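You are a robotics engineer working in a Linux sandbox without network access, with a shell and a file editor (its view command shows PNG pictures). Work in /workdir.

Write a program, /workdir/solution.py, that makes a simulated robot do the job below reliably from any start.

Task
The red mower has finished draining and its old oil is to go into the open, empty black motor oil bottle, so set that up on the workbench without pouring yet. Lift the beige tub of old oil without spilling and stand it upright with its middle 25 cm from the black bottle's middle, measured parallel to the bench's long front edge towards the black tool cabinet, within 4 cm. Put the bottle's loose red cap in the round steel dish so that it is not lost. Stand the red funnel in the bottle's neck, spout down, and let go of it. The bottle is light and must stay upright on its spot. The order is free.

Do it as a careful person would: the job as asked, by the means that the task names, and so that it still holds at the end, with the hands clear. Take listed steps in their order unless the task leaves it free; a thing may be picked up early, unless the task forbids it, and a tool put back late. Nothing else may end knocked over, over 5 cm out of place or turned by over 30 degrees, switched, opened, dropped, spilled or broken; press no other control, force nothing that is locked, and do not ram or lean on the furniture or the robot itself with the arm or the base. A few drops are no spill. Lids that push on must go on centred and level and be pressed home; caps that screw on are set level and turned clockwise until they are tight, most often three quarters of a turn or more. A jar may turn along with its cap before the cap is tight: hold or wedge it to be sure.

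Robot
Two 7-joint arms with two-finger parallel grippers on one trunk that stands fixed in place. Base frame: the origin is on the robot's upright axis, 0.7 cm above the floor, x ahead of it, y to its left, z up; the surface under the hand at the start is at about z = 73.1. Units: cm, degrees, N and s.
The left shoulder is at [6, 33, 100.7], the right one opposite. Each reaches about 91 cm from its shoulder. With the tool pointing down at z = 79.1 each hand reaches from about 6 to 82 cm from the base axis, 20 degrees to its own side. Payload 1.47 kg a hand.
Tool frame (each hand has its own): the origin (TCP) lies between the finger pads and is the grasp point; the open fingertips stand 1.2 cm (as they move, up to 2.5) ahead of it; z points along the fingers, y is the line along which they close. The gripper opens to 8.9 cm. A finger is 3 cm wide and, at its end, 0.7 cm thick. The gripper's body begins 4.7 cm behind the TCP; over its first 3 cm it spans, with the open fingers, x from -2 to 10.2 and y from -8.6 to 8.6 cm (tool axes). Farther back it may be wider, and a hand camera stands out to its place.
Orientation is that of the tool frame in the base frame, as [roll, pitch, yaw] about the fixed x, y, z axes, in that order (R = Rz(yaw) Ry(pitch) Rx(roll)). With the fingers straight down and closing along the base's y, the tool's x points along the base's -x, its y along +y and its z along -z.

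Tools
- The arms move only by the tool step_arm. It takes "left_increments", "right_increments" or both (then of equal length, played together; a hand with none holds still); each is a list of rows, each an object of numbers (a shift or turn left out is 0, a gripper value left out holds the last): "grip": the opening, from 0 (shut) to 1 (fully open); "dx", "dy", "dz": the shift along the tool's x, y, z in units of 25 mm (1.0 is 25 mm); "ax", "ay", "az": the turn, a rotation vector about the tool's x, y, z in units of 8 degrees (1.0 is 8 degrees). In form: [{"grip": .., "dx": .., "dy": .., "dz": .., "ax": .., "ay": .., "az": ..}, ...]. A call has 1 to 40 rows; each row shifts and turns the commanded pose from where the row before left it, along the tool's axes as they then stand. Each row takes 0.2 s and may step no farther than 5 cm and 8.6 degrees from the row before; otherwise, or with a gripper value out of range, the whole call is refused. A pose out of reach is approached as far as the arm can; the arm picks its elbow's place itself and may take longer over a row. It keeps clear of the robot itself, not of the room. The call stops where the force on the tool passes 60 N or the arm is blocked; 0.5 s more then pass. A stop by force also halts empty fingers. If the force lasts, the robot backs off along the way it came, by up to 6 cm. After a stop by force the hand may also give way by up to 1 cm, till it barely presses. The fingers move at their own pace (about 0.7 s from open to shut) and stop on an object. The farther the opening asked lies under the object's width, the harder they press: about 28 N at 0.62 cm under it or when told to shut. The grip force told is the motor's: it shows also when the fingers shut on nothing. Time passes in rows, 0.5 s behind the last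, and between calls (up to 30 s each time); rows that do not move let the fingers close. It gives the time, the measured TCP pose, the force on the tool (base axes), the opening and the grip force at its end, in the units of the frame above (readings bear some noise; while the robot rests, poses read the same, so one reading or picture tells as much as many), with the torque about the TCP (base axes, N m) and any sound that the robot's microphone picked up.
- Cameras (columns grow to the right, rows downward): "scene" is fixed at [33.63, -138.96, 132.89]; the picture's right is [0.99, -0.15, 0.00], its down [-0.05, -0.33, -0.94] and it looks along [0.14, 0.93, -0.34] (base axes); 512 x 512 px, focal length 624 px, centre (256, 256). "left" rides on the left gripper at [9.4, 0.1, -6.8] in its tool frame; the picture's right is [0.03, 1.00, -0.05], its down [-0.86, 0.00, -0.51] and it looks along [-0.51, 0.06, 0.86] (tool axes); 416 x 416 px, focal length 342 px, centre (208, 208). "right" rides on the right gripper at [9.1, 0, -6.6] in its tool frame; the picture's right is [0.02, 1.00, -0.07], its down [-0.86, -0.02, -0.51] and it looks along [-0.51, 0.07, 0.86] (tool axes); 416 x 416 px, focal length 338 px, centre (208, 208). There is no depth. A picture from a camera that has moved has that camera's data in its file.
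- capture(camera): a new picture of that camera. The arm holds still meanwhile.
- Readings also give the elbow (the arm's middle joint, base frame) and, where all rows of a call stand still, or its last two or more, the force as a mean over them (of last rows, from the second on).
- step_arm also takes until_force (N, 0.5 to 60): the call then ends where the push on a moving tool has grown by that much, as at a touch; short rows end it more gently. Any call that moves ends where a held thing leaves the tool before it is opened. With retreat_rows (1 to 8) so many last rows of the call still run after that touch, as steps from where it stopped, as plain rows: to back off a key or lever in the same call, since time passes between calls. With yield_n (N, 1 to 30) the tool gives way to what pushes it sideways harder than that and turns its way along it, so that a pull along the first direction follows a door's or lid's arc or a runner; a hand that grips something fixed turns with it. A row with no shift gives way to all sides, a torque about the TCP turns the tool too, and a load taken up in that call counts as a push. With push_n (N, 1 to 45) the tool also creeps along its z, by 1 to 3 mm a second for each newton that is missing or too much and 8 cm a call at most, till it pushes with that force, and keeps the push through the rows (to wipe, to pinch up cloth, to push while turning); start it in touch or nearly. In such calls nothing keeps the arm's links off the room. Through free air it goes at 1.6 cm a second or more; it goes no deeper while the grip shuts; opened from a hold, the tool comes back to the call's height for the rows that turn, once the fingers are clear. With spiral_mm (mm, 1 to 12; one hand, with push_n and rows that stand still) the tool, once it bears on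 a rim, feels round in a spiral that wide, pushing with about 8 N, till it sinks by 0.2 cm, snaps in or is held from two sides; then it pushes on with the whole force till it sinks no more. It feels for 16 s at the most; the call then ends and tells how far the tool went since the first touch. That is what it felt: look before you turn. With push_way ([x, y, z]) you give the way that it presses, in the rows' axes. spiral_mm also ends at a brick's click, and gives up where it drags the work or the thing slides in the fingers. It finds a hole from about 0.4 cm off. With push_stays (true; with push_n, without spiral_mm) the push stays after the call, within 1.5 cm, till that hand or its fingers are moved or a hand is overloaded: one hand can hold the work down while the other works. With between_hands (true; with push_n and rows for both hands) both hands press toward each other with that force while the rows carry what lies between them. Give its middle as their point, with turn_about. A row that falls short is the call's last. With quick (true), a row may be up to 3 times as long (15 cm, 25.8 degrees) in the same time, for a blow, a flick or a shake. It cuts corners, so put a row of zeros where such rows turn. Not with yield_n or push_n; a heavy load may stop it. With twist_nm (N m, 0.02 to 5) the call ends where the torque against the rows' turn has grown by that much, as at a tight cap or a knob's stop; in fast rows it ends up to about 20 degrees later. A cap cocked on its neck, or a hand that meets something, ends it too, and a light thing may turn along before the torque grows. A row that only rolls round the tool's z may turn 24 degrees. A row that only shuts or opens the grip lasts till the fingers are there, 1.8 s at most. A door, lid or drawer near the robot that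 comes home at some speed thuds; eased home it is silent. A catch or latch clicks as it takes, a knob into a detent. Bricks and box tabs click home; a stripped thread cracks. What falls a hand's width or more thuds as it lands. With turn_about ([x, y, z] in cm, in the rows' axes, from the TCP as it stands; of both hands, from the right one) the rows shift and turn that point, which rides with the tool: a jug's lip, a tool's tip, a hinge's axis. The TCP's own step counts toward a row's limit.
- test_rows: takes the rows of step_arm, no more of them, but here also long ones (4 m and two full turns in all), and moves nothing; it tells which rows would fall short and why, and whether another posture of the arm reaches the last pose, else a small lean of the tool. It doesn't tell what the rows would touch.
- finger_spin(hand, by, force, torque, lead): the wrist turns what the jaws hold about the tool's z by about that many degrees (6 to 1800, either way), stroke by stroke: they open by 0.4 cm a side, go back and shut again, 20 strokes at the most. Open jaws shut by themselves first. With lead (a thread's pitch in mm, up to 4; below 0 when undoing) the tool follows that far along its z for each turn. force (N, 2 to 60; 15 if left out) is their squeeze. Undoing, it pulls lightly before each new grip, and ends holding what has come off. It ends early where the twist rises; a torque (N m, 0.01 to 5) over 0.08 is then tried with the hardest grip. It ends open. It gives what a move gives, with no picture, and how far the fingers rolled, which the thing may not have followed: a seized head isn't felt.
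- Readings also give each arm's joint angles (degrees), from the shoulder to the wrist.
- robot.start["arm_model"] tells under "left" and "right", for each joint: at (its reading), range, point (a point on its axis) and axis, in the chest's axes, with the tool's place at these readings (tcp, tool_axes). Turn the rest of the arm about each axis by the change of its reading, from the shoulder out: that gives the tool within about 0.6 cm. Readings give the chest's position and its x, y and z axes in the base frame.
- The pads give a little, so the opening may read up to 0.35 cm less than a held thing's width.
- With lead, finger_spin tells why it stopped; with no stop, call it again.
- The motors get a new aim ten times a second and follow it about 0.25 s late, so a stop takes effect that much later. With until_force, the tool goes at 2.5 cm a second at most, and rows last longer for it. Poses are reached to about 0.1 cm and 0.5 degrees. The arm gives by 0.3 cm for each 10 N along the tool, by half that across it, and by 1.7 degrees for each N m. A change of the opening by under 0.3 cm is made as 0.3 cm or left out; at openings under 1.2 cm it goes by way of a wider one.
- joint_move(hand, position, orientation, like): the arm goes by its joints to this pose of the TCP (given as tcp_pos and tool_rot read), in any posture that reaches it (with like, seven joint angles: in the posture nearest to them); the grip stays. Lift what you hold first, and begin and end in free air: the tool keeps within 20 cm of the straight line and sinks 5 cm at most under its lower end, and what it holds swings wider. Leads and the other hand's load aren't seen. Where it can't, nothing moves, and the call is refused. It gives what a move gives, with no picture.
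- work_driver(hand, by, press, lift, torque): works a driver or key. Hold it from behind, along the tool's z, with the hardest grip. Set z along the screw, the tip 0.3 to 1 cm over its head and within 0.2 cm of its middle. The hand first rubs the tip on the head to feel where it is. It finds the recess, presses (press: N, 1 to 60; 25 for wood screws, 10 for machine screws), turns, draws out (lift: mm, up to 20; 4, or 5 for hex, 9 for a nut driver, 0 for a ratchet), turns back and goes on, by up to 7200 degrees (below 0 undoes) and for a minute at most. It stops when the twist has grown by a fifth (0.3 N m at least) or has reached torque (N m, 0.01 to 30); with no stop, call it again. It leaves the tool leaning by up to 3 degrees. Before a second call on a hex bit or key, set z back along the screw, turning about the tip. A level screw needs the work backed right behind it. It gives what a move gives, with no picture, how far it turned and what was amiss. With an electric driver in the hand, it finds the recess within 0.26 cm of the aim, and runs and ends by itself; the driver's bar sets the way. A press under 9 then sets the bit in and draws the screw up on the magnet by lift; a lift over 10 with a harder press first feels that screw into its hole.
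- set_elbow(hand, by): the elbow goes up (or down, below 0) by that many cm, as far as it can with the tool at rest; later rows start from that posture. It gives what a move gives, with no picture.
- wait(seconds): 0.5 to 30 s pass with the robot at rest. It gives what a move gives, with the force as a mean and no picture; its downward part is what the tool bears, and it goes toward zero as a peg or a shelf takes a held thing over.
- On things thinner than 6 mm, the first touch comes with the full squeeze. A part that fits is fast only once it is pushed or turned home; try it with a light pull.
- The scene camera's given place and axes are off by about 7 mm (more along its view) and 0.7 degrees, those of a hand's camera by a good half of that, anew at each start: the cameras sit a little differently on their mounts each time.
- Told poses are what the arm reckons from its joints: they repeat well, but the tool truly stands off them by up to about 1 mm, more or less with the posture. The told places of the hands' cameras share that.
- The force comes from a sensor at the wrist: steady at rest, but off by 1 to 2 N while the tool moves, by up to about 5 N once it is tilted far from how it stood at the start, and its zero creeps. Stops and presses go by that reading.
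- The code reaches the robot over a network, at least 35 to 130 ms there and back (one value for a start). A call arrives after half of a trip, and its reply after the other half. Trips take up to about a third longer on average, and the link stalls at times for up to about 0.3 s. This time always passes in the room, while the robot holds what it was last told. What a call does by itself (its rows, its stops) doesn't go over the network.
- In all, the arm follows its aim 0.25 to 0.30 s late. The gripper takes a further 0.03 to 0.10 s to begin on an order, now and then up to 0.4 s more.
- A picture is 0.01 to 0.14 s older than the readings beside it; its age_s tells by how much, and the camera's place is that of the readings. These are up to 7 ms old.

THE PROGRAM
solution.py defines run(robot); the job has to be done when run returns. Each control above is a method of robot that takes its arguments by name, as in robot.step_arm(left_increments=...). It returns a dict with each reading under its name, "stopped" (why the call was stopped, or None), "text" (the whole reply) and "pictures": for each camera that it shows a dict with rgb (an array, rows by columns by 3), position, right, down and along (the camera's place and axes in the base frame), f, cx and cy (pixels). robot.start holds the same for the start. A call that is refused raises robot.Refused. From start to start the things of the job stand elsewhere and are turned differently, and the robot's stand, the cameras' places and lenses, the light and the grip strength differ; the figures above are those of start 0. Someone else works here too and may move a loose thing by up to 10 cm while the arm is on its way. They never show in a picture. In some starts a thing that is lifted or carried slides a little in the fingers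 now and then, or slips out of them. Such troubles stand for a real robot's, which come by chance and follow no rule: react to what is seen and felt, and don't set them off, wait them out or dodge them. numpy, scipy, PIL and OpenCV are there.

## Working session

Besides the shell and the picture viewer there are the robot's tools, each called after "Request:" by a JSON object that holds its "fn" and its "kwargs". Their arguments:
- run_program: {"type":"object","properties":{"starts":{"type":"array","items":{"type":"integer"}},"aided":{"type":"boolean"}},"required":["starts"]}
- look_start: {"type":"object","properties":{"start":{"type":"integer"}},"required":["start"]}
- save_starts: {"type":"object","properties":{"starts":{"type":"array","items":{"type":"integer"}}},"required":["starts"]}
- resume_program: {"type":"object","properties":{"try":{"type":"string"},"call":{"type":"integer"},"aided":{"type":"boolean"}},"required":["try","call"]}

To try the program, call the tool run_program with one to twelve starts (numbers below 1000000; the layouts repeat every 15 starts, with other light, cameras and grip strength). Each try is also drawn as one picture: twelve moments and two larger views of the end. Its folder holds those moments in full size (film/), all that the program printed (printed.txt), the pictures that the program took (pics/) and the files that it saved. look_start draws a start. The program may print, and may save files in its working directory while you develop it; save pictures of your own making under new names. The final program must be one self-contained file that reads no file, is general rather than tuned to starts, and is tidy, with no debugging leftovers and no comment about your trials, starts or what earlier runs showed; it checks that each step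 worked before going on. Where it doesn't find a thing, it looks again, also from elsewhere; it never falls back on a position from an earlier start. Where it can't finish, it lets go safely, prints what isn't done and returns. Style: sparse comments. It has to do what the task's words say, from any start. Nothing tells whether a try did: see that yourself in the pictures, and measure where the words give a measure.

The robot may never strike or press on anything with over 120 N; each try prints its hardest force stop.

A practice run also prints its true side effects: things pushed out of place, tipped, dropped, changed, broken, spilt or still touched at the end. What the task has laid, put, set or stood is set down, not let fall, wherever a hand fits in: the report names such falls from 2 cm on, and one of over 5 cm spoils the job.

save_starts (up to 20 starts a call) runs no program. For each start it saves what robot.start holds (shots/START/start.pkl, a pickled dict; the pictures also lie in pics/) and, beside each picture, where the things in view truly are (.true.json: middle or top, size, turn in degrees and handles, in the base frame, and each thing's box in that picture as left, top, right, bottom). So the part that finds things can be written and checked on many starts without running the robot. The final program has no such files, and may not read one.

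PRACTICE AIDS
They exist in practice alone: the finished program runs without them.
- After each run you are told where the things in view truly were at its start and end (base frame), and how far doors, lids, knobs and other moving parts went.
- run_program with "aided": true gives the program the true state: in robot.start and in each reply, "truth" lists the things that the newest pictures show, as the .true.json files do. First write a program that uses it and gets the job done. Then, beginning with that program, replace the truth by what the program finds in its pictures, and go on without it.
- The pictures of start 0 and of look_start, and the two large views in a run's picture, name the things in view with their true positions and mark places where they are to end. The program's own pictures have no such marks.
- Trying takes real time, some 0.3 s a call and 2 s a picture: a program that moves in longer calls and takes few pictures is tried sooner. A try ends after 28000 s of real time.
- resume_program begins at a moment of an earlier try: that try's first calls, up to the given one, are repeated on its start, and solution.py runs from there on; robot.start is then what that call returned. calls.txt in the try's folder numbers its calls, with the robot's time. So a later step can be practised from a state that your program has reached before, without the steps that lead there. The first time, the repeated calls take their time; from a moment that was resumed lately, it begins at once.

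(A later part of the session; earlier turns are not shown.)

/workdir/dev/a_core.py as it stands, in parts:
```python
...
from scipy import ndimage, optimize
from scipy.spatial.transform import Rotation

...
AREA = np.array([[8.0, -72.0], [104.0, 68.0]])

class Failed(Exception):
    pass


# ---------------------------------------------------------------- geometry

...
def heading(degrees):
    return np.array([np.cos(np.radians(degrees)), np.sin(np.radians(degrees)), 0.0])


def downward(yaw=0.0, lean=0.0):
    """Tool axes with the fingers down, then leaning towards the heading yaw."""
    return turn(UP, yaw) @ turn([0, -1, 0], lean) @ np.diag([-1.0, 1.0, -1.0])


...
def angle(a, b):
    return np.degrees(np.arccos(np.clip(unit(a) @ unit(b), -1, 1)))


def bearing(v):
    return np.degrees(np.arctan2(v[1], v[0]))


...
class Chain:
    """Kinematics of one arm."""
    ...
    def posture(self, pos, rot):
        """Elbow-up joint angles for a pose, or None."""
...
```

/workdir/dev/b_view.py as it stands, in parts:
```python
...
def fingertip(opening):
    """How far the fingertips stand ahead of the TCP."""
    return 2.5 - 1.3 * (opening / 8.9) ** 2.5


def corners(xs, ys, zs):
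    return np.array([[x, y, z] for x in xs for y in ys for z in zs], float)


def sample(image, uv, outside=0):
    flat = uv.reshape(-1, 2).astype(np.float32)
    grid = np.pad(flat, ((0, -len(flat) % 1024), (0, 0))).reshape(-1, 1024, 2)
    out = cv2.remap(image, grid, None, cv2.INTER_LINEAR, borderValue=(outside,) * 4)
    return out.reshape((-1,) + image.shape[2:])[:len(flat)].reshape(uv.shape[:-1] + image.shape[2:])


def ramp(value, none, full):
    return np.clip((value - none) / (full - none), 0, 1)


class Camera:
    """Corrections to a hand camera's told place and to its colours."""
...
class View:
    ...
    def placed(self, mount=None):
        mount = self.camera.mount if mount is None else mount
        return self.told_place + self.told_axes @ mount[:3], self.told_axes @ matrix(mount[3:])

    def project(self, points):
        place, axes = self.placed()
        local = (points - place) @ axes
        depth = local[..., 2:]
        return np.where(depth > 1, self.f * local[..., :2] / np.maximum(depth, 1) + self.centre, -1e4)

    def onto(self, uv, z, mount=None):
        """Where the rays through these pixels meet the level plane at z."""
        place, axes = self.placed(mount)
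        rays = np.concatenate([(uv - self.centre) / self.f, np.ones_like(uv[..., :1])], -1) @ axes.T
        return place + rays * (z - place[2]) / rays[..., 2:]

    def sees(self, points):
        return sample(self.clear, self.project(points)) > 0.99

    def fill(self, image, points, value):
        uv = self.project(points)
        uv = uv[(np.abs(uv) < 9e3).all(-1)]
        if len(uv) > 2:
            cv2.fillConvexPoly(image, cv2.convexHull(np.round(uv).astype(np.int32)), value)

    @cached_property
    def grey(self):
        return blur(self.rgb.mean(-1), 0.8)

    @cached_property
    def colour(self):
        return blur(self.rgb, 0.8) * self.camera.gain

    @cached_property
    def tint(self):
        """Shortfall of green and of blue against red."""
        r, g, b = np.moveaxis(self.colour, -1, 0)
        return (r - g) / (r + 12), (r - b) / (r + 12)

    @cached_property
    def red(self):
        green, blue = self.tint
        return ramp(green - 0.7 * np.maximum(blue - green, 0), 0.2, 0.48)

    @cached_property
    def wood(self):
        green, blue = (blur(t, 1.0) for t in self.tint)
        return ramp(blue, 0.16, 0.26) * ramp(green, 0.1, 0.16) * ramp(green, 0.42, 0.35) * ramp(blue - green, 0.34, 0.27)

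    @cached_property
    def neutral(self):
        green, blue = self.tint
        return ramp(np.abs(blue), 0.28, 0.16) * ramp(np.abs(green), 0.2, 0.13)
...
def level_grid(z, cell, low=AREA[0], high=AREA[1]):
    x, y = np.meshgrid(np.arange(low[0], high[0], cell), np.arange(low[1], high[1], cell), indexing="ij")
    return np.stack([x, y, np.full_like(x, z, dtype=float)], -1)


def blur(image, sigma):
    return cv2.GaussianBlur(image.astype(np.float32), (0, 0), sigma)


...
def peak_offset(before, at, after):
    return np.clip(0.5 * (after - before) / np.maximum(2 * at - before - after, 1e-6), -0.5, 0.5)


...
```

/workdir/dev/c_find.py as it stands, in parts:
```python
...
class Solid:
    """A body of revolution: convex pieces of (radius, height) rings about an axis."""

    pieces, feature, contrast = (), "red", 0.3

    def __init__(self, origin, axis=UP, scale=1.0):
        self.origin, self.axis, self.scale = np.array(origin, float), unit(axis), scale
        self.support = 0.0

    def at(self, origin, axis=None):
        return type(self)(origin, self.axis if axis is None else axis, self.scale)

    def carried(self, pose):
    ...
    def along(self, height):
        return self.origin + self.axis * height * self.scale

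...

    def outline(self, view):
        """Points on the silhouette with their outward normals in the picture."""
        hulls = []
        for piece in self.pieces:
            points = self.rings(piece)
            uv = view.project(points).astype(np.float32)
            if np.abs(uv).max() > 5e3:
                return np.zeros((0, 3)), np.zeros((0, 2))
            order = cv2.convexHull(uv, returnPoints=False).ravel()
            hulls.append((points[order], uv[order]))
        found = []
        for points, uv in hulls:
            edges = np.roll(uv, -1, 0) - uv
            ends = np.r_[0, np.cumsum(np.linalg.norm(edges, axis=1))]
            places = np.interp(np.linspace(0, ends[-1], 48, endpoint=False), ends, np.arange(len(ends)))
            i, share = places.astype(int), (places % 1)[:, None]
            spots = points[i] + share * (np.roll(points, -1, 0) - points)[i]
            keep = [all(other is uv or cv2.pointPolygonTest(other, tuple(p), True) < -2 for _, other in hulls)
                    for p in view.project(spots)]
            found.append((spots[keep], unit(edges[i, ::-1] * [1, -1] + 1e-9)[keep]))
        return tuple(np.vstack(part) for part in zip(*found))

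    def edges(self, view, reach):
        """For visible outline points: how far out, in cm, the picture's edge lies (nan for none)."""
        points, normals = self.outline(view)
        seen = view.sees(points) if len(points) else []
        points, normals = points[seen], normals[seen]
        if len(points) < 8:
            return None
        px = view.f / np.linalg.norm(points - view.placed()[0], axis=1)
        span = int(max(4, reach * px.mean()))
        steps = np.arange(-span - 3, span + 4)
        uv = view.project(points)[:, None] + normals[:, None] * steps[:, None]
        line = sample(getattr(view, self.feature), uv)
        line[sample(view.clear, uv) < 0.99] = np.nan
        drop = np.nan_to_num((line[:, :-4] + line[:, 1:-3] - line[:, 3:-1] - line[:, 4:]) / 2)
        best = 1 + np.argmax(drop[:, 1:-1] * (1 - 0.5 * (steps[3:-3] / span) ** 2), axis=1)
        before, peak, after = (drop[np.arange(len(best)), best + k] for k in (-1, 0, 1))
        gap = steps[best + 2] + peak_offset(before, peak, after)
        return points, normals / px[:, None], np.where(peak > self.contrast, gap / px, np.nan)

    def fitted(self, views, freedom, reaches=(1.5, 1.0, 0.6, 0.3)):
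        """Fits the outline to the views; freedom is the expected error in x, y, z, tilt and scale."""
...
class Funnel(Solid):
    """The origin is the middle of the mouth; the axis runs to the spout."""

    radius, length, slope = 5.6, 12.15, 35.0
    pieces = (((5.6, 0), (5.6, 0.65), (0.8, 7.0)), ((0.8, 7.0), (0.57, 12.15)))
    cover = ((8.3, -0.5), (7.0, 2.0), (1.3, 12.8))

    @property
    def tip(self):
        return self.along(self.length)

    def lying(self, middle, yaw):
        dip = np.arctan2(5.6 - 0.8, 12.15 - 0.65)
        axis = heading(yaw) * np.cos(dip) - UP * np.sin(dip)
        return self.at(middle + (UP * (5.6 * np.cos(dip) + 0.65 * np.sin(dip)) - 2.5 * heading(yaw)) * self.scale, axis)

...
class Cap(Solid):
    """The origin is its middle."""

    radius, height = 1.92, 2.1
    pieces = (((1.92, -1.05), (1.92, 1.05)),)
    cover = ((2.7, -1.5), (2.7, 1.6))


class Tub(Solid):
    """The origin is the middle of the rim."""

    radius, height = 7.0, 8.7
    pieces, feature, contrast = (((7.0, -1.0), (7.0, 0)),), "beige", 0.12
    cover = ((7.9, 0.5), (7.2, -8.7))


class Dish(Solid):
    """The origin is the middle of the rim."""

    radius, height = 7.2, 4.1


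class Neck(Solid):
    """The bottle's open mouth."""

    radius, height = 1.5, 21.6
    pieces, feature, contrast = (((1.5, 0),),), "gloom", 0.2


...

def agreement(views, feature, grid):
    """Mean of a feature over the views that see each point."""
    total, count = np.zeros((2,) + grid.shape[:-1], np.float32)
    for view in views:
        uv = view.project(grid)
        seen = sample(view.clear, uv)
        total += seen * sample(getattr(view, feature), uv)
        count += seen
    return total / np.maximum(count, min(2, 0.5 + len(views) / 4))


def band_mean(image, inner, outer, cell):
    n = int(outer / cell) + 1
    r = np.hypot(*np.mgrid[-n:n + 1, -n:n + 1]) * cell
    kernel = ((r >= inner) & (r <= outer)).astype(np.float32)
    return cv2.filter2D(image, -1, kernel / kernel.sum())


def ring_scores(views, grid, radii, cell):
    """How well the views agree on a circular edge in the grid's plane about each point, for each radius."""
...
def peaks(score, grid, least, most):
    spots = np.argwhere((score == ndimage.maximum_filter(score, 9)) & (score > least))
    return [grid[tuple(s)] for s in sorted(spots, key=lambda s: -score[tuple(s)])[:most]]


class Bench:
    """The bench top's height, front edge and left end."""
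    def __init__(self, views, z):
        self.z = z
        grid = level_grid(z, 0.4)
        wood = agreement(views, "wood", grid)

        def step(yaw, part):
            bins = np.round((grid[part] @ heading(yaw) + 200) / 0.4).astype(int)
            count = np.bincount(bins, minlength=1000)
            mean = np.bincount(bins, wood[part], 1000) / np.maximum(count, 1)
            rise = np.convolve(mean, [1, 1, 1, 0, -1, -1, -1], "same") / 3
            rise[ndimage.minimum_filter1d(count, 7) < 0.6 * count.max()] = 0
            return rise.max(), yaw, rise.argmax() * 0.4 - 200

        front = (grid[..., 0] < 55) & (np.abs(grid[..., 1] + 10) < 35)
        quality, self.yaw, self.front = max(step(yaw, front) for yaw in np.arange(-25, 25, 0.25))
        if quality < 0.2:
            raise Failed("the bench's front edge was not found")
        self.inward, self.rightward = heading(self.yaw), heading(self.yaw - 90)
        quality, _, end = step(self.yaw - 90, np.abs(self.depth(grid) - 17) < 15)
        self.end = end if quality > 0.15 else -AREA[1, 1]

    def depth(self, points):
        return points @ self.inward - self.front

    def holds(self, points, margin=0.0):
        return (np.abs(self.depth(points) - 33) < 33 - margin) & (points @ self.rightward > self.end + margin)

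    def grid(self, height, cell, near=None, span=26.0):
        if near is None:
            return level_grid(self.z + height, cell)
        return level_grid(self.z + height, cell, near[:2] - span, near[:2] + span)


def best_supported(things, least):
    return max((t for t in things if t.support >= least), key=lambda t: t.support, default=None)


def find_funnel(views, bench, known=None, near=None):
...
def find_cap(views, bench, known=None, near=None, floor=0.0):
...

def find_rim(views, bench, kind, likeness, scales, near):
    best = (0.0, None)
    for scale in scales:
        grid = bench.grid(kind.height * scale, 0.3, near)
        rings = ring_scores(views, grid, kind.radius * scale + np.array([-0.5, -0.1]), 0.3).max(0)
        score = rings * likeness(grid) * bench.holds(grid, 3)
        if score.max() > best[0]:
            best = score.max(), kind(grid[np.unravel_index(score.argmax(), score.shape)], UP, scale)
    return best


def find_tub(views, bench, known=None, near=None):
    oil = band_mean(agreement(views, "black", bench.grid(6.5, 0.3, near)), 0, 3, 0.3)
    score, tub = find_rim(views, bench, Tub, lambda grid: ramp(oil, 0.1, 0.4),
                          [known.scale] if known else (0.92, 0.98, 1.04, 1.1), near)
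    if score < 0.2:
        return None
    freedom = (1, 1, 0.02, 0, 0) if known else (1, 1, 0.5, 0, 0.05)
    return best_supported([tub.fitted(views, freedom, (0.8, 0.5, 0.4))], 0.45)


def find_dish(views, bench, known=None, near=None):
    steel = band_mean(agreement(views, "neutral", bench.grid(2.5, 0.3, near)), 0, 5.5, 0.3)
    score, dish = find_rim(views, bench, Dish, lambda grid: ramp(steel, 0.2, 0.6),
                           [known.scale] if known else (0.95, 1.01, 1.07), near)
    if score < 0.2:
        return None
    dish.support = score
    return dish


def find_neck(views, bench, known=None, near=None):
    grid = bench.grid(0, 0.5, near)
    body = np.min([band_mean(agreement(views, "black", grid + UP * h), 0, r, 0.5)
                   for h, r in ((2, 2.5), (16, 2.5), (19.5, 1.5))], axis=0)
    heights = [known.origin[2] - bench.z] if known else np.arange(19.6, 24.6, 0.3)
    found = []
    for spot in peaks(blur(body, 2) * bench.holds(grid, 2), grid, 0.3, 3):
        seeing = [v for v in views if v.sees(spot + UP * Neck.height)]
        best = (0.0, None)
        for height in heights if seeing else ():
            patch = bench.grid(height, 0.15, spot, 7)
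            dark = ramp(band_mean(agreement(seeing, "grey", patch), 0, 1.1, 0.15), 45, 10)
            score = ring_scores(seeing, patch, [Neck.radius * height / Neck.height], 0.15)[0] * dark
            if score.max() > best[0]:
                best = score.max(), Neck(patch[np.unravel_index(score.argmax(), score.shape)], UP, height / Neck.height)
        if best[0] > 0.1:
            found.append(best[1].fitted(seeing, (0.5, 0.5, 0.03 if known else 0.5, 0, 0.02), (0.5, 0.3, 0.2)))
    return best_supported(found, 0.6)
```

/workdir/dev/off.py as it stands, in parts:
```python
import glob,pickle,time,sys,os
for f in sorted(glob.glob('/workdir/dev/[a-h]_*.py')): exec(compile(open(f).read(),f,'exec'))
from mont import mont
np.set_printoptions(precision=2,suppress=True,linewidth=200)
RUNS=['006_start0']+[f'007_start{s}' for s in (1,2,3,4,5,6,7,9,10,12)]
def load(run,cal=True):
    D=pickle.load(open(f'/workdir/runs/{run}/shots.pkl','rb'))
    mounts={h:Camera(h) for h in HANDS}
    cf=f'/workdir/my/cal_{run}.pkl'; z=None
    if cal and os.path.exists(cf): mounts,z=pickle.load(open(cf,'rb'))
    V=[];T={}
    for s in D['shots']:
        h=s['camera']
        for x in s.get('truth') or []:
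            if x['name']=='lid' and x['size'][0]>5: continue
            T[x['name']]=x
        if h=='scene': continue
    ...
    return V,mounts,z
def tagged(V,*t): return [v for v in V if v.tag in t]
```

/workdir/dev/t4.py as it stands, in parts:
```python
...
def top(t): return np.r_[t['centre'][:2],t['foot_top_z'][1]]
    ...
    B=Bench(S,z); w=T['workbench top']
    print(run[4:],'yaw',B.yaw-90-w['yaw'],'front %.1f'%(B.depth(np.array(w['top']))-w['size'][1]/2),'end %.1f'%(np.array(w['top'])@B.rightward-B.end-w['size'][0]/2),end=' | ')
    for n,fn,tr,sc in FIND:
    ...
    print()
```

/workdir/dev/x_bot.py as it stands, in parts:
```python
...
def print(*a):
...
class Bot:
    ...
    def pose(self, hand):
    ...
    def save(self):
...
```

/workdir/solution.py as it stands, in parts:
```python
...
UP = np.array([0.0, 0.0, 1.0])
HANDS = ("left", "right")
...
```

```bash
cd /workdir/dev; cat > t5.py <<'EOF'
from t4 import *
def crop(v,c,r,img=None,n=170,sol=()):
    uv=v.project(c); px=v.f/np.linalg.norm(c-v.placed()[0])*r
    k=n/(2*px); M=np.array([[k,0,n/2-k*uv[0]],[0,k,n/2-k*uv[1]]])
    img=(np.clip(v.rgb/255,0,1)**0.55*255) if img is None else img
    o=np.ascontiguousarray(np.clip(cv2.warpAffine(img,M,(n,n)),0,255).astype(np.uint8))
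    if o.ndim==2: o=np.dstack([o]*3)
    for s in sol:
        for p in v.project(s.outline(v)[0])[::2]: cv2.circle(o,tuple(np.round(M@np.r_[p,1]).astype(int).tolist()),0,(0,255,0),-1)
    return o
def show(rows):
    from PIL import Image
    rows=[np.hstack(r) for r in rows]; w=max(r.shape[1] for r in rows)
    Image.fromarray(np.vstack([np.pad(r,((0,0),(0,w-r.shape[1]),(0,0))) for r in rows])).save('../my/a.png')
if __name__=='__main__':
  rows=[]
  for run in (RUNS[0],RUNS[2]):
    V,m,z=load(run); S=tagged(V,'survey','over'); T=S[0].truth|S[5].truth
    n=top(T['motor oil bottle'])
    rows.append([crop(v,n,4,sol=[Neck(n)]) for v in S if v.sees(n)][-8:])
  V,m,z=load(RUNS[1]); S=tagged(V,'survey'); n=top(S[-1].truth['plastic tub'])
  W=[v for v in S if v.sees(n)][:4]
  rows.append([crop(v,n,10) for v in W]+[crop(v,n,10,(v.beige-1.5)*170) for v in W])
  r=[]
  for run in (RUNS[2],RUNS[3],RUNS[8]):
    V,m,z=load(run); S=tagged(V,'survey')
    r.append(np.dstack([(agreement(S,'wood',level_grid(z,0.4))*255).astype(np.uint8)]*3))
  rows.append(r); show(rows)
  for run in RUNS:
    V,m,z=load(run); S=tagged(V,'survey'); B=Bench(S,z); n=top(S[-1].truth['plastic tub'])
    oil = band_mean(agreement(S, "black", B.grid(6.5, 0.3)), 0, 3, 0.3)
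    s,t=find_rim(S,B,Tub,lambda g:ramp(oil,.1,.4),(0.92, 0.98, 1.04, 1.1),None); print(run[4:],'%.2f'%s,t.origin-n,sum(v.sees(n) for v in S),end='; ')
EOF
python3 t5.py
```

```text
start0 0.57 [-0.7   0.4   0.98] 4; start1 0.15 [-1.2  -0.    1.07] 5; start2 0.50 [-2.2  -0.6  -1.34] 2; start3 0.24 [ 6.1  19.3  -0.41] 4; start4 0.09 [-31.7   15.6    0.08] 3; start5 0.13 [-1.9   1.   -0.64] 3; start6 0.48 [-0.4  -0.    0.66] 2; start7 0.26 [-2.   -0.2  -0.42] 4; start9 0.46 [-0.4  0.1  0.6] 4; start10 0.11 [-27.9   17.3   -1.32] 0; start12 0.72 [ 0.2  -0.3   0.05] 2; 
```

View /workdir/my/a.png

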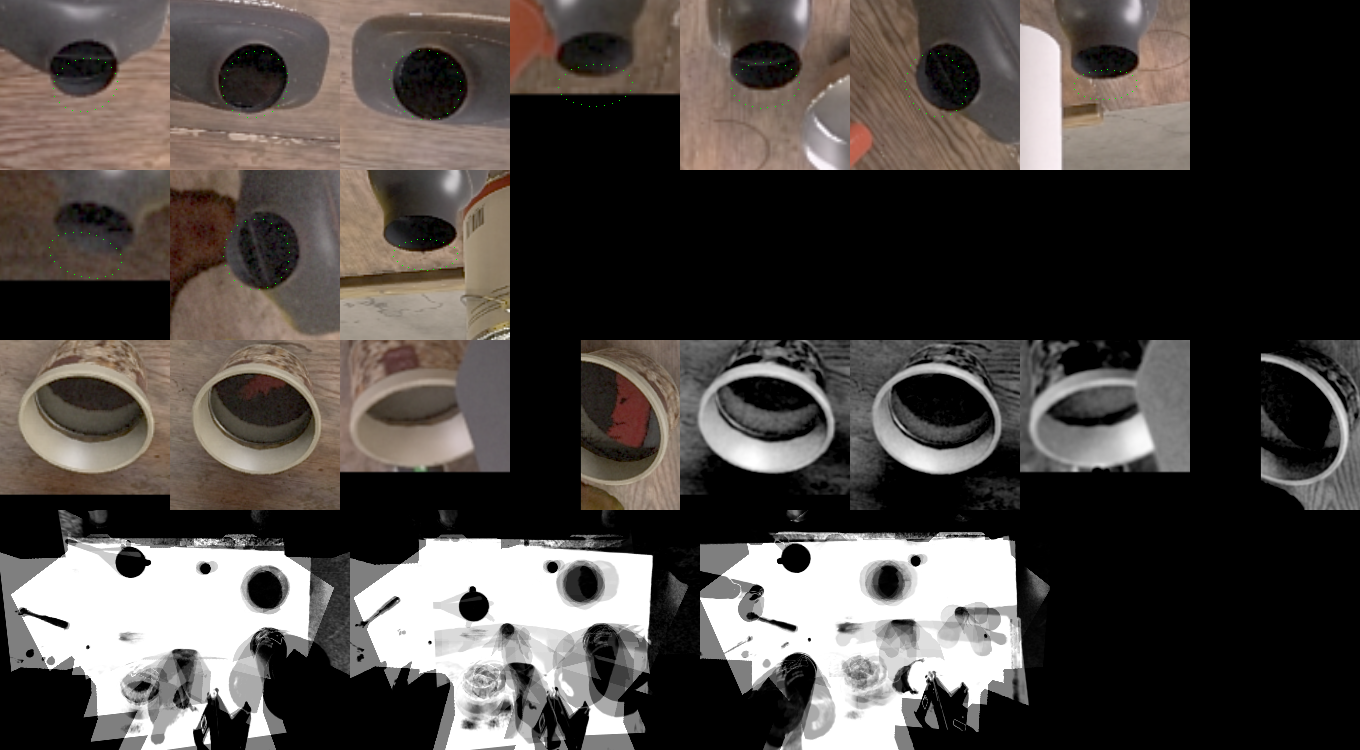

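```bash
cd /workdir/dev; cat > t6.py <<'EOF'
from t5 import *
SURVEY = {
    "left": (((30, 15, 123), 0, -5), ((50, 16, 121), 5, 5), ((46, 16, 119), 90, -5), ((46, 18, 119), 180, -10),
             ((50, 34, 120), 262, 5), ((52, 24, 121), 305, 12)),
    "right": (((30, -15, 123), 0, -5), ((55, -16, 119), -5, 5), ((52, -16, 117), -75, -5), ((46, -24, 119), 180, -10),
              ((50, -40, 120), 98, 0), ((44, -44, 122), 32, 0)),
}
st=pickle.load(open('../shots/0/start.pkl','rb')); C={h:Chain(st,h) for h in HANDS}
V=[]
for h in HANDS:
    for p,yaw,lean in SURVEY[h]:
        p=np.array(p,float);R=downward(yaw,lean); print(h,np.round(C[h].posture(p,R)) if C[h].posture(p,R) is not None else None)
        V.append(View(dict(rgb=np.zeros((416,416,3)),position=p+R@[9.2,0,-6.7],right=R@[0,1,0],down=R@[-.86,0,-.51],along=R@[-.51,0,.86],f=420,cx=208,cy=208),Camera(h),(p,R),8.9))
r=[]
for hh in (0,9,21):
    g=level_grid(78+hh,0.4); n=sum(v.sees(g).astype(int) for v in V)
    im=cv2.applyColorMap(np.clip(n*36,0,255).astype(np.uint8),cv2.COLORMAP_TURBO)[...,::-1].copy()
    im[30::50,::3]=255; im[::3,30::50]=255; r.append(im)
show([r])
for run in RUNS[:8]:
    V,m,z=load(run); W=tagged(V,'tub0','tub1')+tagged(V,'survey'); t=W[0].truth['plastic tub']; n=top(t)
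    o=Tub(n,UP,1.04).fitted(W,(1,1,1,0,0.1),(1,.8,.5,.4,.3)); print(o.origin-n,o.scale*7,t['size'],o.support)
EOF
python3 t6.py
```

```text
left [  34.  -21.   -0.   93.    3.  113. -145.]
left [  22.    1.    0.   76.   -2.   98. -153.]
left [ 20.  -5.  -0.  86.   5.  97. -69.]
left [ 23. -14.   0.  97.  -4.  87.  23.]
left [ -4.  -1.  -0.  79.   5. 103.  79.]
left [  6.  -3.  -0.  83.   9.  92. 132.]
right [  34.  -21.   -0.   93.    3.  113. -145.]
right [  20.   10.    0.   69.   -2.   97. -155.]
right [ 18.   6.  -0.  76.   5.  97. -87.]
right [ 14. -17.   0. 101.  -2.  87.  14.]
right [ -9.  -0.  -0.  78.  -0. 102.  73.]
right [-16.  -9.  -0.  84.  -0. 105. 132.]
[0.04 0.13 0.01] 7.553588645051983 [14.2, 13.9, 8.7] 0.9251700680272109
[ 0.02  0.04 -0.16] 7.41785142086779 [14.0, 13.6, 8.5] 0.9008264462809917
[ 0.25  0.02 -0.26] 8.164606974934436 [15.3, 14.9, 9.3] 0.8908045977011494
[ 0.21  0.05 -0.04] 7.917547409684386 [14.8, 14.5, 9.1] 0.9174311926605505
[ 0.22 -0.03 -0.01] 7.4197610592862935 [13.9, 13.6, 8.5] 0.8608695652173913
[0.18 0.07 0.12] 7.705399328307998 [14.4, 14.0, 8.8] 0.875968992248062
[ 0.27  0.13 -0.28] 7.7819855853339694 [14.5, 14.2, 8.9] 0.8854166666666666
[ 0.01 -0.03  0.1 ] 7.344423752137713 [13.8, 13.4, 8.4] 0.9230769230769231
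```

View /workdir/my/a.png

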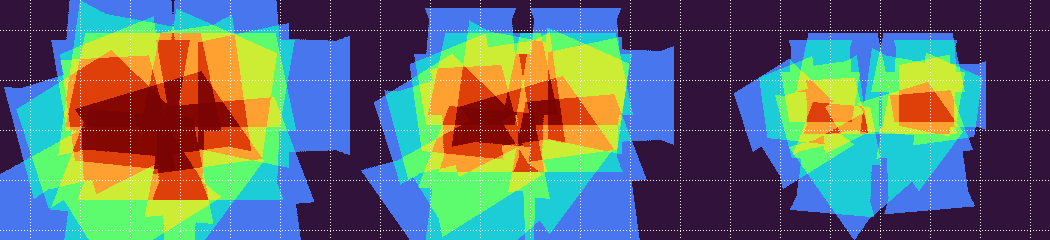

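```bash
cd /workdir/dev; python3 - <<'EOF'
s=open('c_find.py').read()
def rep(a,b):
    global s
    assert a in s, a
    s=s.replace(a,b)
rep('''    """A body of revolution: convex pieces of (radius, height) rings about an axis."""

    pieces, feature, contrast = (), "red", 0.3
''','''    """A body of revolution, described by (radius, height) rings about its axis.

    pieces are the convex parts whose outline shows in the feature image, cover is a generous hull,
    and balls are rings of spheres (radius, height, size, count) that stand for it in clearance checks.
    """

    pieces, cover, balls, feature, contrast = (), (), (), "red", 0.3
''')
rep('''    def outline(self, view):''','''    def spheres(self):
        return np.vstack([np.c_[self.rings(((r, h),), count), np.full(count, size * self.scale)]
                          for r, h, size, count in self.balls])

    def outline(self, view):''')
rep("gap = steps[best + 2] + peak_offset(before, peak, after)","gap = steps[best + 2] + peak_offset(before, peak, after) - 0.4")
rep("5.6, 12.15, 35.0","5.6, 12.15, 36.0")
rep('''(1.3, 12.8))
''','''(1.3, 12.8))
    balls = ((4.7, 0.7, 1.1, 14), (2.2, 3.0, 1.5, 6), (0, 5.2, 1.8, 1), (0, 7.6, 1, 1), (0, 9.5, 1, 1), (0, 11.3, 1, 1))
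''')
rep('''(2.7, 1.6))
''','''(2.7, 1.6))
    balls = ((0.95, 0, 1.05, 6),)
''')
rep('''    radius, height = 7.0, 8.7
    pieces, feature, contrast = (((7.0, -1.0), (7.0, 0)),), "beige", 0.12
    cover = ((7.9, 0.5), (7.2, -8.7))
''','''    radius, wall, height = 7.5, 6.7, 8.7
    pieces, feature, contrast = (((7.5, -1.0), (7.5, 0)),), "beige", 0.12
    cover = ((8.3, 0.5), (7.4, -8.7))
    balls = ((5.9, -1.4, 1.7, 18), (5.0, -4.2, 2.0, 12), (4.7, -6.7, 2.0, 12))
''')
rep('''    radius, height = 7.2, 4.1
''','''    radius, height, floor = 7.2, 4.1, 1.4
    cover = ((8.4, 0.5), (7.8, -4.1))
    balls = ((6.7, -0.8, 0.9, 30), (6.0, -2.8, 1.1, 20))
''')
rep('''    radius, height = 1.5, 21.6
    pieces, feature, contrast = (((1.5, 0),),), "gloom", 0.2
''','''    radius, height = 1.52, 20.55
    pieces, feature, contrast = (((1.52, 0),),), "gloom", 0.2


def bottle_spheres(neck, broad):
    body = [np.r_[neck.along(-h) + broad * side * neck.scale, 3.2 * neck.scale]
            for h in np.arange(6.0, 19, 2.4) for side in (-3.1, 0, 3.1)]
    return np.array(body + [np.r_[neck.along(-0.5), 2.0], np.r_[neck.along(-3.5), 3.0]])
''')
rep('''def agreement(views, feature, grid):
    """Mean of a feature over the views that see each point."""''','''def agreement(views, feature, grid, quorum=2.0):
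    """Mean of a feature over the views that see each point, lessened where too few do."""''')
rep("min(2, 0.5 + len(views) / 4)","min(quorum, 0.5 + len(views) / 4)")
i=s.index("        wood = agreement(views, \"wood\", grid)"); j=s.index("    def depth(self")
s=s[:i]+'''        x, y = grid[..., 0], grid[..., 1]
        layers = [(v.placed()[0], sample(v.wood, v.project(grid)), cv2.erode(v.sees(grid).astype(np.uint8), None, iterations=3))
                  for v in views]

        def rise(way):
            """Where the wood begins along this way, in the views that look outwards over the edge."""
            total, count = np.zeros((2,) + x.shape)
            for place, wood, seen in layers:
                seen = seen * ((place - grid) @ way > 2)
                gx, gy = np.gradient(blur(wood, 0.8))
                total += seen * (gx * way[0] + gy * way[1])
                count += seen
            return total / np.maximum(count, 1)

        def line(step, part, yaw):
            bins = np.round((grid[part] @ heading(yaw) + 200) / 0.4).astype(int)
            mean = np.bincount(bins, step[part]) / np.maximum(np.bincount(bins), 0.9 * np.bincount(bins).max())
            return mean.max(), yaw, mean.argmax() * 0.4 - 200

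        step, part = rise(heading(0)), (x < 50) & (np.abs(y + 5) < 40)
        quality, yaw, self.front = max(line(step, part, yaw) for yaw in np.arange(-25, 25, 0.25))
        if quality < 0.08:
            raise Failed("the bench's front edge was not found")
        self.inward, self.rightward = heading(yaw), heading(yaw - 90)
        quality, _, end = line(rise(self.rightward), np.abs(self.depth(grid) - 17) < 15, yaw - 90)
        self.end = end if quality > 0.1 else -AREA[1, 1]

'''+s[j:]
i=s.index("def find_rim"); 
s=s[:i]+'''def find_tub(views, bench, known=None, near=None):
    scale = known.scale if known else 1.02
    grid = bench.grid(Tub.height * scale, 0.3, near)
    rim = agreement(views, "pale", grid)
    oil = band_mean(agreement(views, "dark", grid - 2.5 * UP), 0, 3, 0.3)
    score = (band_mean(rim, 6.2 * scale, 7.4 * scale, 0.3) - band_mean(rim, 8.6 * scale, 10 * scale, 0.3))
    freedom = (1, 1, 0.02, 0, 0) if known else (1, 1, 0.4, 0, 0.05)
    found = [Tub(spot, UP, scale).fitted([v for v in views if v.sees(spot)], freedom)
             for spot in peaks(score * ramp(oil, 0.1, 0.4) * bench.holds(grid, 3), grid, 0.15, 3)]
    return best_supported([t for t in found if 0.85 < t.scale < 1.2], 0.55)


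def find_dish(views, bench, known=None, near=None):
    steel = band_mean(agreement(views, "neutral", bench.grid(2.5, 0.3, near)), 0, 5.5, 0.3)
    found = []
    for scale in [known.scale] if known else (0.95, 1.01, 1.07):
        grid = bench.grid(Dish.height * scale, 0.3, near)
        rings = ring_scores(views, grid, Dish.radius * scale + np.array([-0.5, -0.1]), 0.3).max(0)
        score = rings * ramp(steel, 0.2, 0.6) * bench.holds(grid, 3)
        found.append(Dish(grid[np.unravel_index(score.argmax(), score.shape)], UP, scale))
        found[-1].support = score.max()
    return best_supported(found, 0.22)


def find_neck(views, bench, known=None, near=None):
    grid = bench.grid(0, 0.5, near)
    body = np.min([band_mean(agreement(views, "black", grid + UP * h), 0, r, 0.5)
                   for h, r in ((2, 2.5), (15, 2.5), (18.5, 1.5))], axis=0)
    heights = [known.origin[2] - bench.z] if known else np.arange(18.8, 23.6, 0.3)
    freedom = (0.5, 0.5, 0.03, 0, 0) if known else (0.5, 0.5, 0.5, 0, 0.01)
    found = []
    for spot in peaks(blur(body, 2) * bench.holds(grid, 2), grid, 0.3, 3):
        seeing = [v for v in views if v.sees(spot + UP * Neck.height)]
        best = (0.0, None)
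        for height in heights if seeing else ():
            patch = bench.grid(height, 0.15, spot, 7)
            dark = ramp(band_mean(agreement(seeing, "grey", patch, 0.5), 0, 1.1, 0.15), 45, 10)
            score = ring_scores(seeing, patch, [Neck.radius * height / Neck.height], 0.15)[0] * dark
            if score.max() > best[0]:
                best = score.max(), Neck(patch[np.unravel_index(score.argmax(), score.shape)], UP, height / Neck.height)
        if best[0] > 0.1:
            found.append(best[1].fitted(seeing, freedom, (0.5, 0.3, 0.2)))
    return best_supported(found, 0.6)


def broad_side(views, neck):
    """The level direction in which the flat bottle is widest."""
    def wood_seen(way):
        ends = np.array([neck.along(-h) + side * way for h in range(7, 20, 2) for side in (-5, -4, 4, 5)])
        return agreement(views, "wood", ends).mean()
    return min(map(heading, range(0, 180, 10)), key=wood_seen)


def find_seated_funnel(views, bench, known, neck):
    grid = bench.grid(neck.origin[2] - bench.z + 5, 0.5, neck.origin, 16)
    spots = [neck.origin + 5 * UP] + peaks(blur(agreement(views, "red", grid), 5), grid, 0.35, 2)
    found = [known.at(spot + 2.6 * UP, -UP).fitted(views, (1.5, 1.5, 0.6, 0.15, 0), (2, 1.5, 1, 0.6, 0.3)) for spot in spots]
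    return best_supported([f for f in found if f.tip[2] < neck.origin[2] - 2 and angle(f.axis, -UP) < 25], 0.5)
'''
open('c_find.py','w').write(s)
s=open('b_view.py').read()
rep('''    @cached_property
    def black(self):
        return ramp(self.grey, 85, 55) * self.neutral
''','''    @cached_property
    def pale(self):
        green, blue = self.tint
        return ramp(self.beige - np.median(self.beige), 0.1, 0.35) * ramp(blue, 0.08, 0.16) * ramp(green, 0.22, 0.17)

    @cached_property
    def dark(self):
        return ramp(self.grey, 85, 55) * (1 - self.wood * ramp(self.grey, 20, 35))

    @cached_property
    def black(self):
        return ramp(self.grey, 85, 55) * self.neutral

    @cached_property
    def bare(self):
        """Wood, clean or stained with oil."""
        green, blue = (blur(t, 1.5) for t in self.tint)
        stain = (self.grey < 42) & (green > 0.14) & (green < 0.55) & (blue > 0.2)
        return cv2.erode(((self.wood > 0.5) | stain).astype(np.float32), None)
''')
open('b_view.py','w').write(s)
EOF
cat > d_room.py <<'EOF'


# ---------------------------------------------------------------- obstacles

def hand_spheres(opening):
    half, tip = opening / 2, fingertip(opening)
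    finger = np.array([[-0.75, half + 0.4, tip - 0.75, 0.8], [0.75, half + 0.4, tip - 0.75, 0.8],
                       [0, half + 0.9, tip - 2.6, 1.5], [0, half + 1.8, -2.6, 2.1], [0, half / 2 + 3.8, -5.6, 2.5],
                       [0, 3, -10, 3.5]])
    body = [[9.3, 0, -7.6, 2.4], [6, 0, -10.3, 1.8], [-5.8, 0, -11.5, 2.8],
            [0, 0, -15, 4.6], [0, 0, -20, 4.6], [0, 0, -25, 5.0]]
    return np.vstack([finger, finger * [1, -1, 1, 1], body])


def placed(spheres, pose):
    return np.c_[pose[0] + spheres[:, :3] @ pose[1].T, spheres[:, 3]]


def sphere_gaps(spheres, others):
    return (cdist(spheres[:, :3], others[:, :3]) - others[:, 3]).min(1) - spheres[:, 3]


class Room:
    """The bench, the job's things on it and a height map of everything else."""

    def __init__(self, views, bench, things):
        self.bench, self.things = bench, things
        self.broad = broad_side(views, things["neck"]) if things["neck"] else bench.rightward
        self.heights = self.carve(views)
        self.field = ndimage.distance_transform_edt(np.arange(50) >= self.heights[..., None]) - 0.7

    def spheres(self, name):
        thing = self.things[name]
        return bottle_spheres(thing, self.broad) if name == "neck" else thing.spheres()

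    def carve(self, views):
        """Each column is solid up to where some views look through it onto bare wood."""
        grid = self.bench.grid(0, 1.0)
        voxels = grid[:, :, None] + np.arange(0.5, 29)[:, None] * UP
        hulls = [t.rings(t.cover) for t in self.things.values() if t and t.cover]
        if self.things["neck"]:
            hulls.append(np.vstack([s[:3] + s[3] * corners(*[(-1, 1)] * 3) for s in self.spheres("neck")]))
        bare, foreign = np.zeros((2,) + voxels.shape[:-1], np.int16)
        for view in views:
            pixels = np.moveaxis(np.indices(view.clear.shape)[::-1], 0, -1).astype(float)
            telling = view.clear * self.bench.holds(view.onto(pixels, self.bench.z), 0.5)
            for hull in hulls:
                view.fill(telling, hull, 0)
            votes = sample(np.dstack([telling * view.bare, telling * (1 - view.bare)]), view.project(voxels)) > 0.5
            bare += votes[..., 0]
            foreign += votes[..., 1]
        solid = np.logical_and.accumulate(bare < np.where(foreign > 2, 2, 1), axis=2)
        heights = solid.sum(2) * ((solid * foreign).max(2) >= 2)
        heights[sum(v.sees(grid).astype(int) for v in views) < 2] = 26
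        heights = np.minimum(heights, solid.sum(2)).astype(np.uint8) * self.bench.holds(grid, 0.5)
        for hull in hulls:
            cv2.fillConvexPoly(heights, cv2.convexHull(np.round(hull[:, 1::-1] - AREA[0, ::-1]).astype(np.int32)), 0)
        heights = ndimage.grey_opening(heights, 2)
        return heights * (heights > 1)

    def gaps(self, spheres, ignore=(), extra=None):
        """Free distance round each sphere, the bench top itself left aside."""
        centres, radii = spheres[:, :3], spheres[:, 3]
        cells = (centres - np.r_[AREA[0], self.bench.z + 0.5]).T
        gaps = ndimage.map_coordinates(self.field, cells, order=1, mode="nearest") - radii
        size = self.things["neck"].scale if self.things["neck"] else 0.95
        overhang = np.maximum(MOWER_DEPTH * size - self.bench.depth(centres), self.bench.z + MOWER_HEIGHT - centres[:, 2])
        gaps = np.minimum(gaps, overhang - radii)
        others = [self.spheres(name) for name, thing in self.things.items() if thing and name not in ignore]
        others += [] if extra is None else [extra]
        return np.minimum(gaps, sphere_gaps(spheres, np.vstack(others))) if others else gaps
EOF
python3 - <<'EOF'
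s=open('/workdir/dev/a_core.py').read()
s=s.replace("from scipy.spatial.transform","from scipy.spatial.distance import cdist\nfrom scipy.spatial.transform")
s=s.replace('''

class Failed(Exception):
    pass
''','''FULL_OPENING = 8.9

# The tipped mower overhangs the bench beyond this distance from the front edge and above this height.
MOWER_DEPTH, MOWER_HEIGHT = 54.0, 27.0

# Tool position, yaw and lean for the first look round; each hand's last pose is also where it parks.
SURVEY = {
    "right": (((30, -14, 125), 0, -3), ((54, -12, 119), -3, 5), ((50, -22, 121), -65, 0), ((46, -26, 122), 180, -10),
              ((50, -40, 122), 98, 3), ((40, -46, 124), 38, 5)),
    "left": (((30, 4, 125), 0, -3), ((48, 4, 120), 0, 8), ((42, 28, 124), 25, 0), ((46, 24, 122), 95, -5),
             ((48, 16, 122), 180, -10), ((52, 24, 122), 305, 12), ((42, 46, 124), 275, 0)),
}


class Failed(Exception):
    pass


class Slipped(Failed):
    pass
''')
open('/workdir/dev/a_core.py','w').write(s)
EOF
sed -i 's/B.yaw-90-w/round(bearing(B.rightward),2)-w/' t4.py; python3 t4.py | sed -E 's/ [0-9.]+s \|/ |/g'; cat > t7.py <<'EOF'
from t5 import *
def mapimg(S,R):
    g=level_grid(R.bench.z,0.4)
    im=np.dstack([sum(v.sees(g)*sample(v.colour[...,c],v.project(g)) for v in S) for c in range(3)])/np.maximum(1,sum(v.sees(g)*1 for v in S))[...,None]
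    h=cv2.resize(R.heights,im.shape[1::-1],interpolation=cv2.INTER_NEAREST)
    col=cv2.applyColorMap((h*8).astype(np.uint8),cv2.COLORMAP_TURBO)[...,::-1]
    return np.clip(np.where(h[...,None]>0,col,im*1.2),0,255).astype(np.uint8)
if __name__=='__main__':
  ims=[]
  for run in RUNS:
    V,m,z=load(run); S=tagged(V,'survey'); T=S[-1].truth; B=Bench(S,z)
    th=dict(funnel=find_funnel(S,B),cap=find_cap(S,B),dish=find_dish(S,B),tub=Tub(top(T['plastic tub']),UP,T['plastic tub']['size'][2]/8.7),neck=Neck(top(T['motor oil bottle'])-1.2*UP,UP,1.02))
    t=time.process_time(); R=Room(S,B,th); print('%.1f'%(time.process_time()-t),round(bearing(R.broad)),end='; ')
    ims.append(mapimg(S,R))
  show([ims[i:i+4] for i in (0,4,8)])
EOF
python3 t7.py
```

```text
start0 yaw 0.0 front 0.1 end 4.1 | nel [-1  1  1] 1.00 s0.92 | lid [0 1 1] 1.00 s1.00 | tub [ 1  1 -1] 1.00 s0.94 | ish [ 3 -2  2] 1.01 s0.46 | tle [  0   1 -12] 0.99 s0.99 | 
start1 yaw -0.25 front 0.1 end 4.2 | nel [-1  1  0] 1.01 s0.91 | lid [0 0 0] 0.98 s1.00 | tub [-1  0 -1] 1.01 s0.90 | ish [ 5 -2  0] 1.00 s0.54 | tle [  0  -1 -13] 1.00 s1.00 | 
start2 yaw 2.25 front 2.4 end 5.1 | nel [0 1 1] 1.00 s0.92 | lid [-1  0  0] 0.98 s1.00 | tub [ 3  0 -3] 1.01 s0.92 | ish [-1 -4  1] 1.01 s0.55 | tle [-7  2 -7] 1.02 s0.81 | 
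start3 yaw 3.25 front 1.2 end 5.2 | nel [1 1 2] 1.00 s0.91 | lid [2 0 0] 1.00 s0.98 | tub [1 0 0] 1.00 s0.90 | ish [ 4 -1  2] 1.02 s0.44 | tle [-8 -3 -5] 1.03 s0.83 | 
start4 yaw -0.5 front 0.1 end 4.1 | nel [0 0 0] 1.01 s0.87 | lid [0 1 1] 0.98 s0.99 | tub [0 0 1] 1.00 s0.93 | ish [ 2 -2  1] 1.01 s0.57 | tle [  1   0 -11] 1.00 s0.97 | 
start5 yaw -2.75 front 6.0 end 19.2 | nel [ 0 -1  2] 1.00 s0.91 | lid [ 0 -1  1] 0.98 s0.91 | tub [2 0 1] 1.01 s0.94 | ish [ 2 -3  2] 1.00 s0.50 | tle [  0   0 -10] 1.00 s0.90 | 
start6 yaw -5.5 front 5.1 end 2.9 | nel [ 0  1 -1] 1.00 s0.93 | lid [ 0  0 -1] 0.97 s0.98 | tub [ 1  1 -2] 1.01 s0.89 | ish [ 6 -1  0] 1.01 s0.45 | tle [  1   1 -14] 1.00 s0.99 | 
start7 yaw 0.0 front 0.3 end 4.4 | nel [-1  0  1] 1.01 s0.91 | lid [-1  0  0] 0.97 s0.99 | tub [-1 -1  1] 1.01 s0.88 | ish [ 0 -2  4] 1.07 s0.56 | tle [  1   0 -12] 1.00 s0.96 | 
start9 yaw -3.0 front 3.6 end 2.9 | nel [ 1  0 -1] 1.01 s0.89 | lid [1 1 0] 0.96 s0.97 | tub [-1  2  0] 1.00 s0.88 | ish [ 2 -2  0] 1.01 s0.51 | tle [  0   0 -12] 1.00 s0.93 | 
start10 yaw -0.25 front 0.5 end 4.5 | nel [ 0  0 -1] 1.00 s0.90 | lid [ 0  0 -2] 0.96 s0.99 | tub None | ish [-1 -2  1] 1.04 s0.34 | tle [  1   0 -14] 0.99 s1.00 | 
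start12 yaw -0.25 front 0.6 end 3.9 | nel [-2  0 -1] 1.00 s0.89 | lid [-1  0  0] 0.96 s0.97 | tub [-5 -2  3] 1.00 s0.89 | ish [ 1 -3  0] 1.01 s0.53 | tle [ -1  -1 -13] 0.99 s0.96 | 
0.3 100; 0.3 60; 0.3 120; 0.3 60; 0.3 110; 0.3 70; 0.4 80; 0.4 60; 0.3 70; 0.3 70; 0.3 110; 
```

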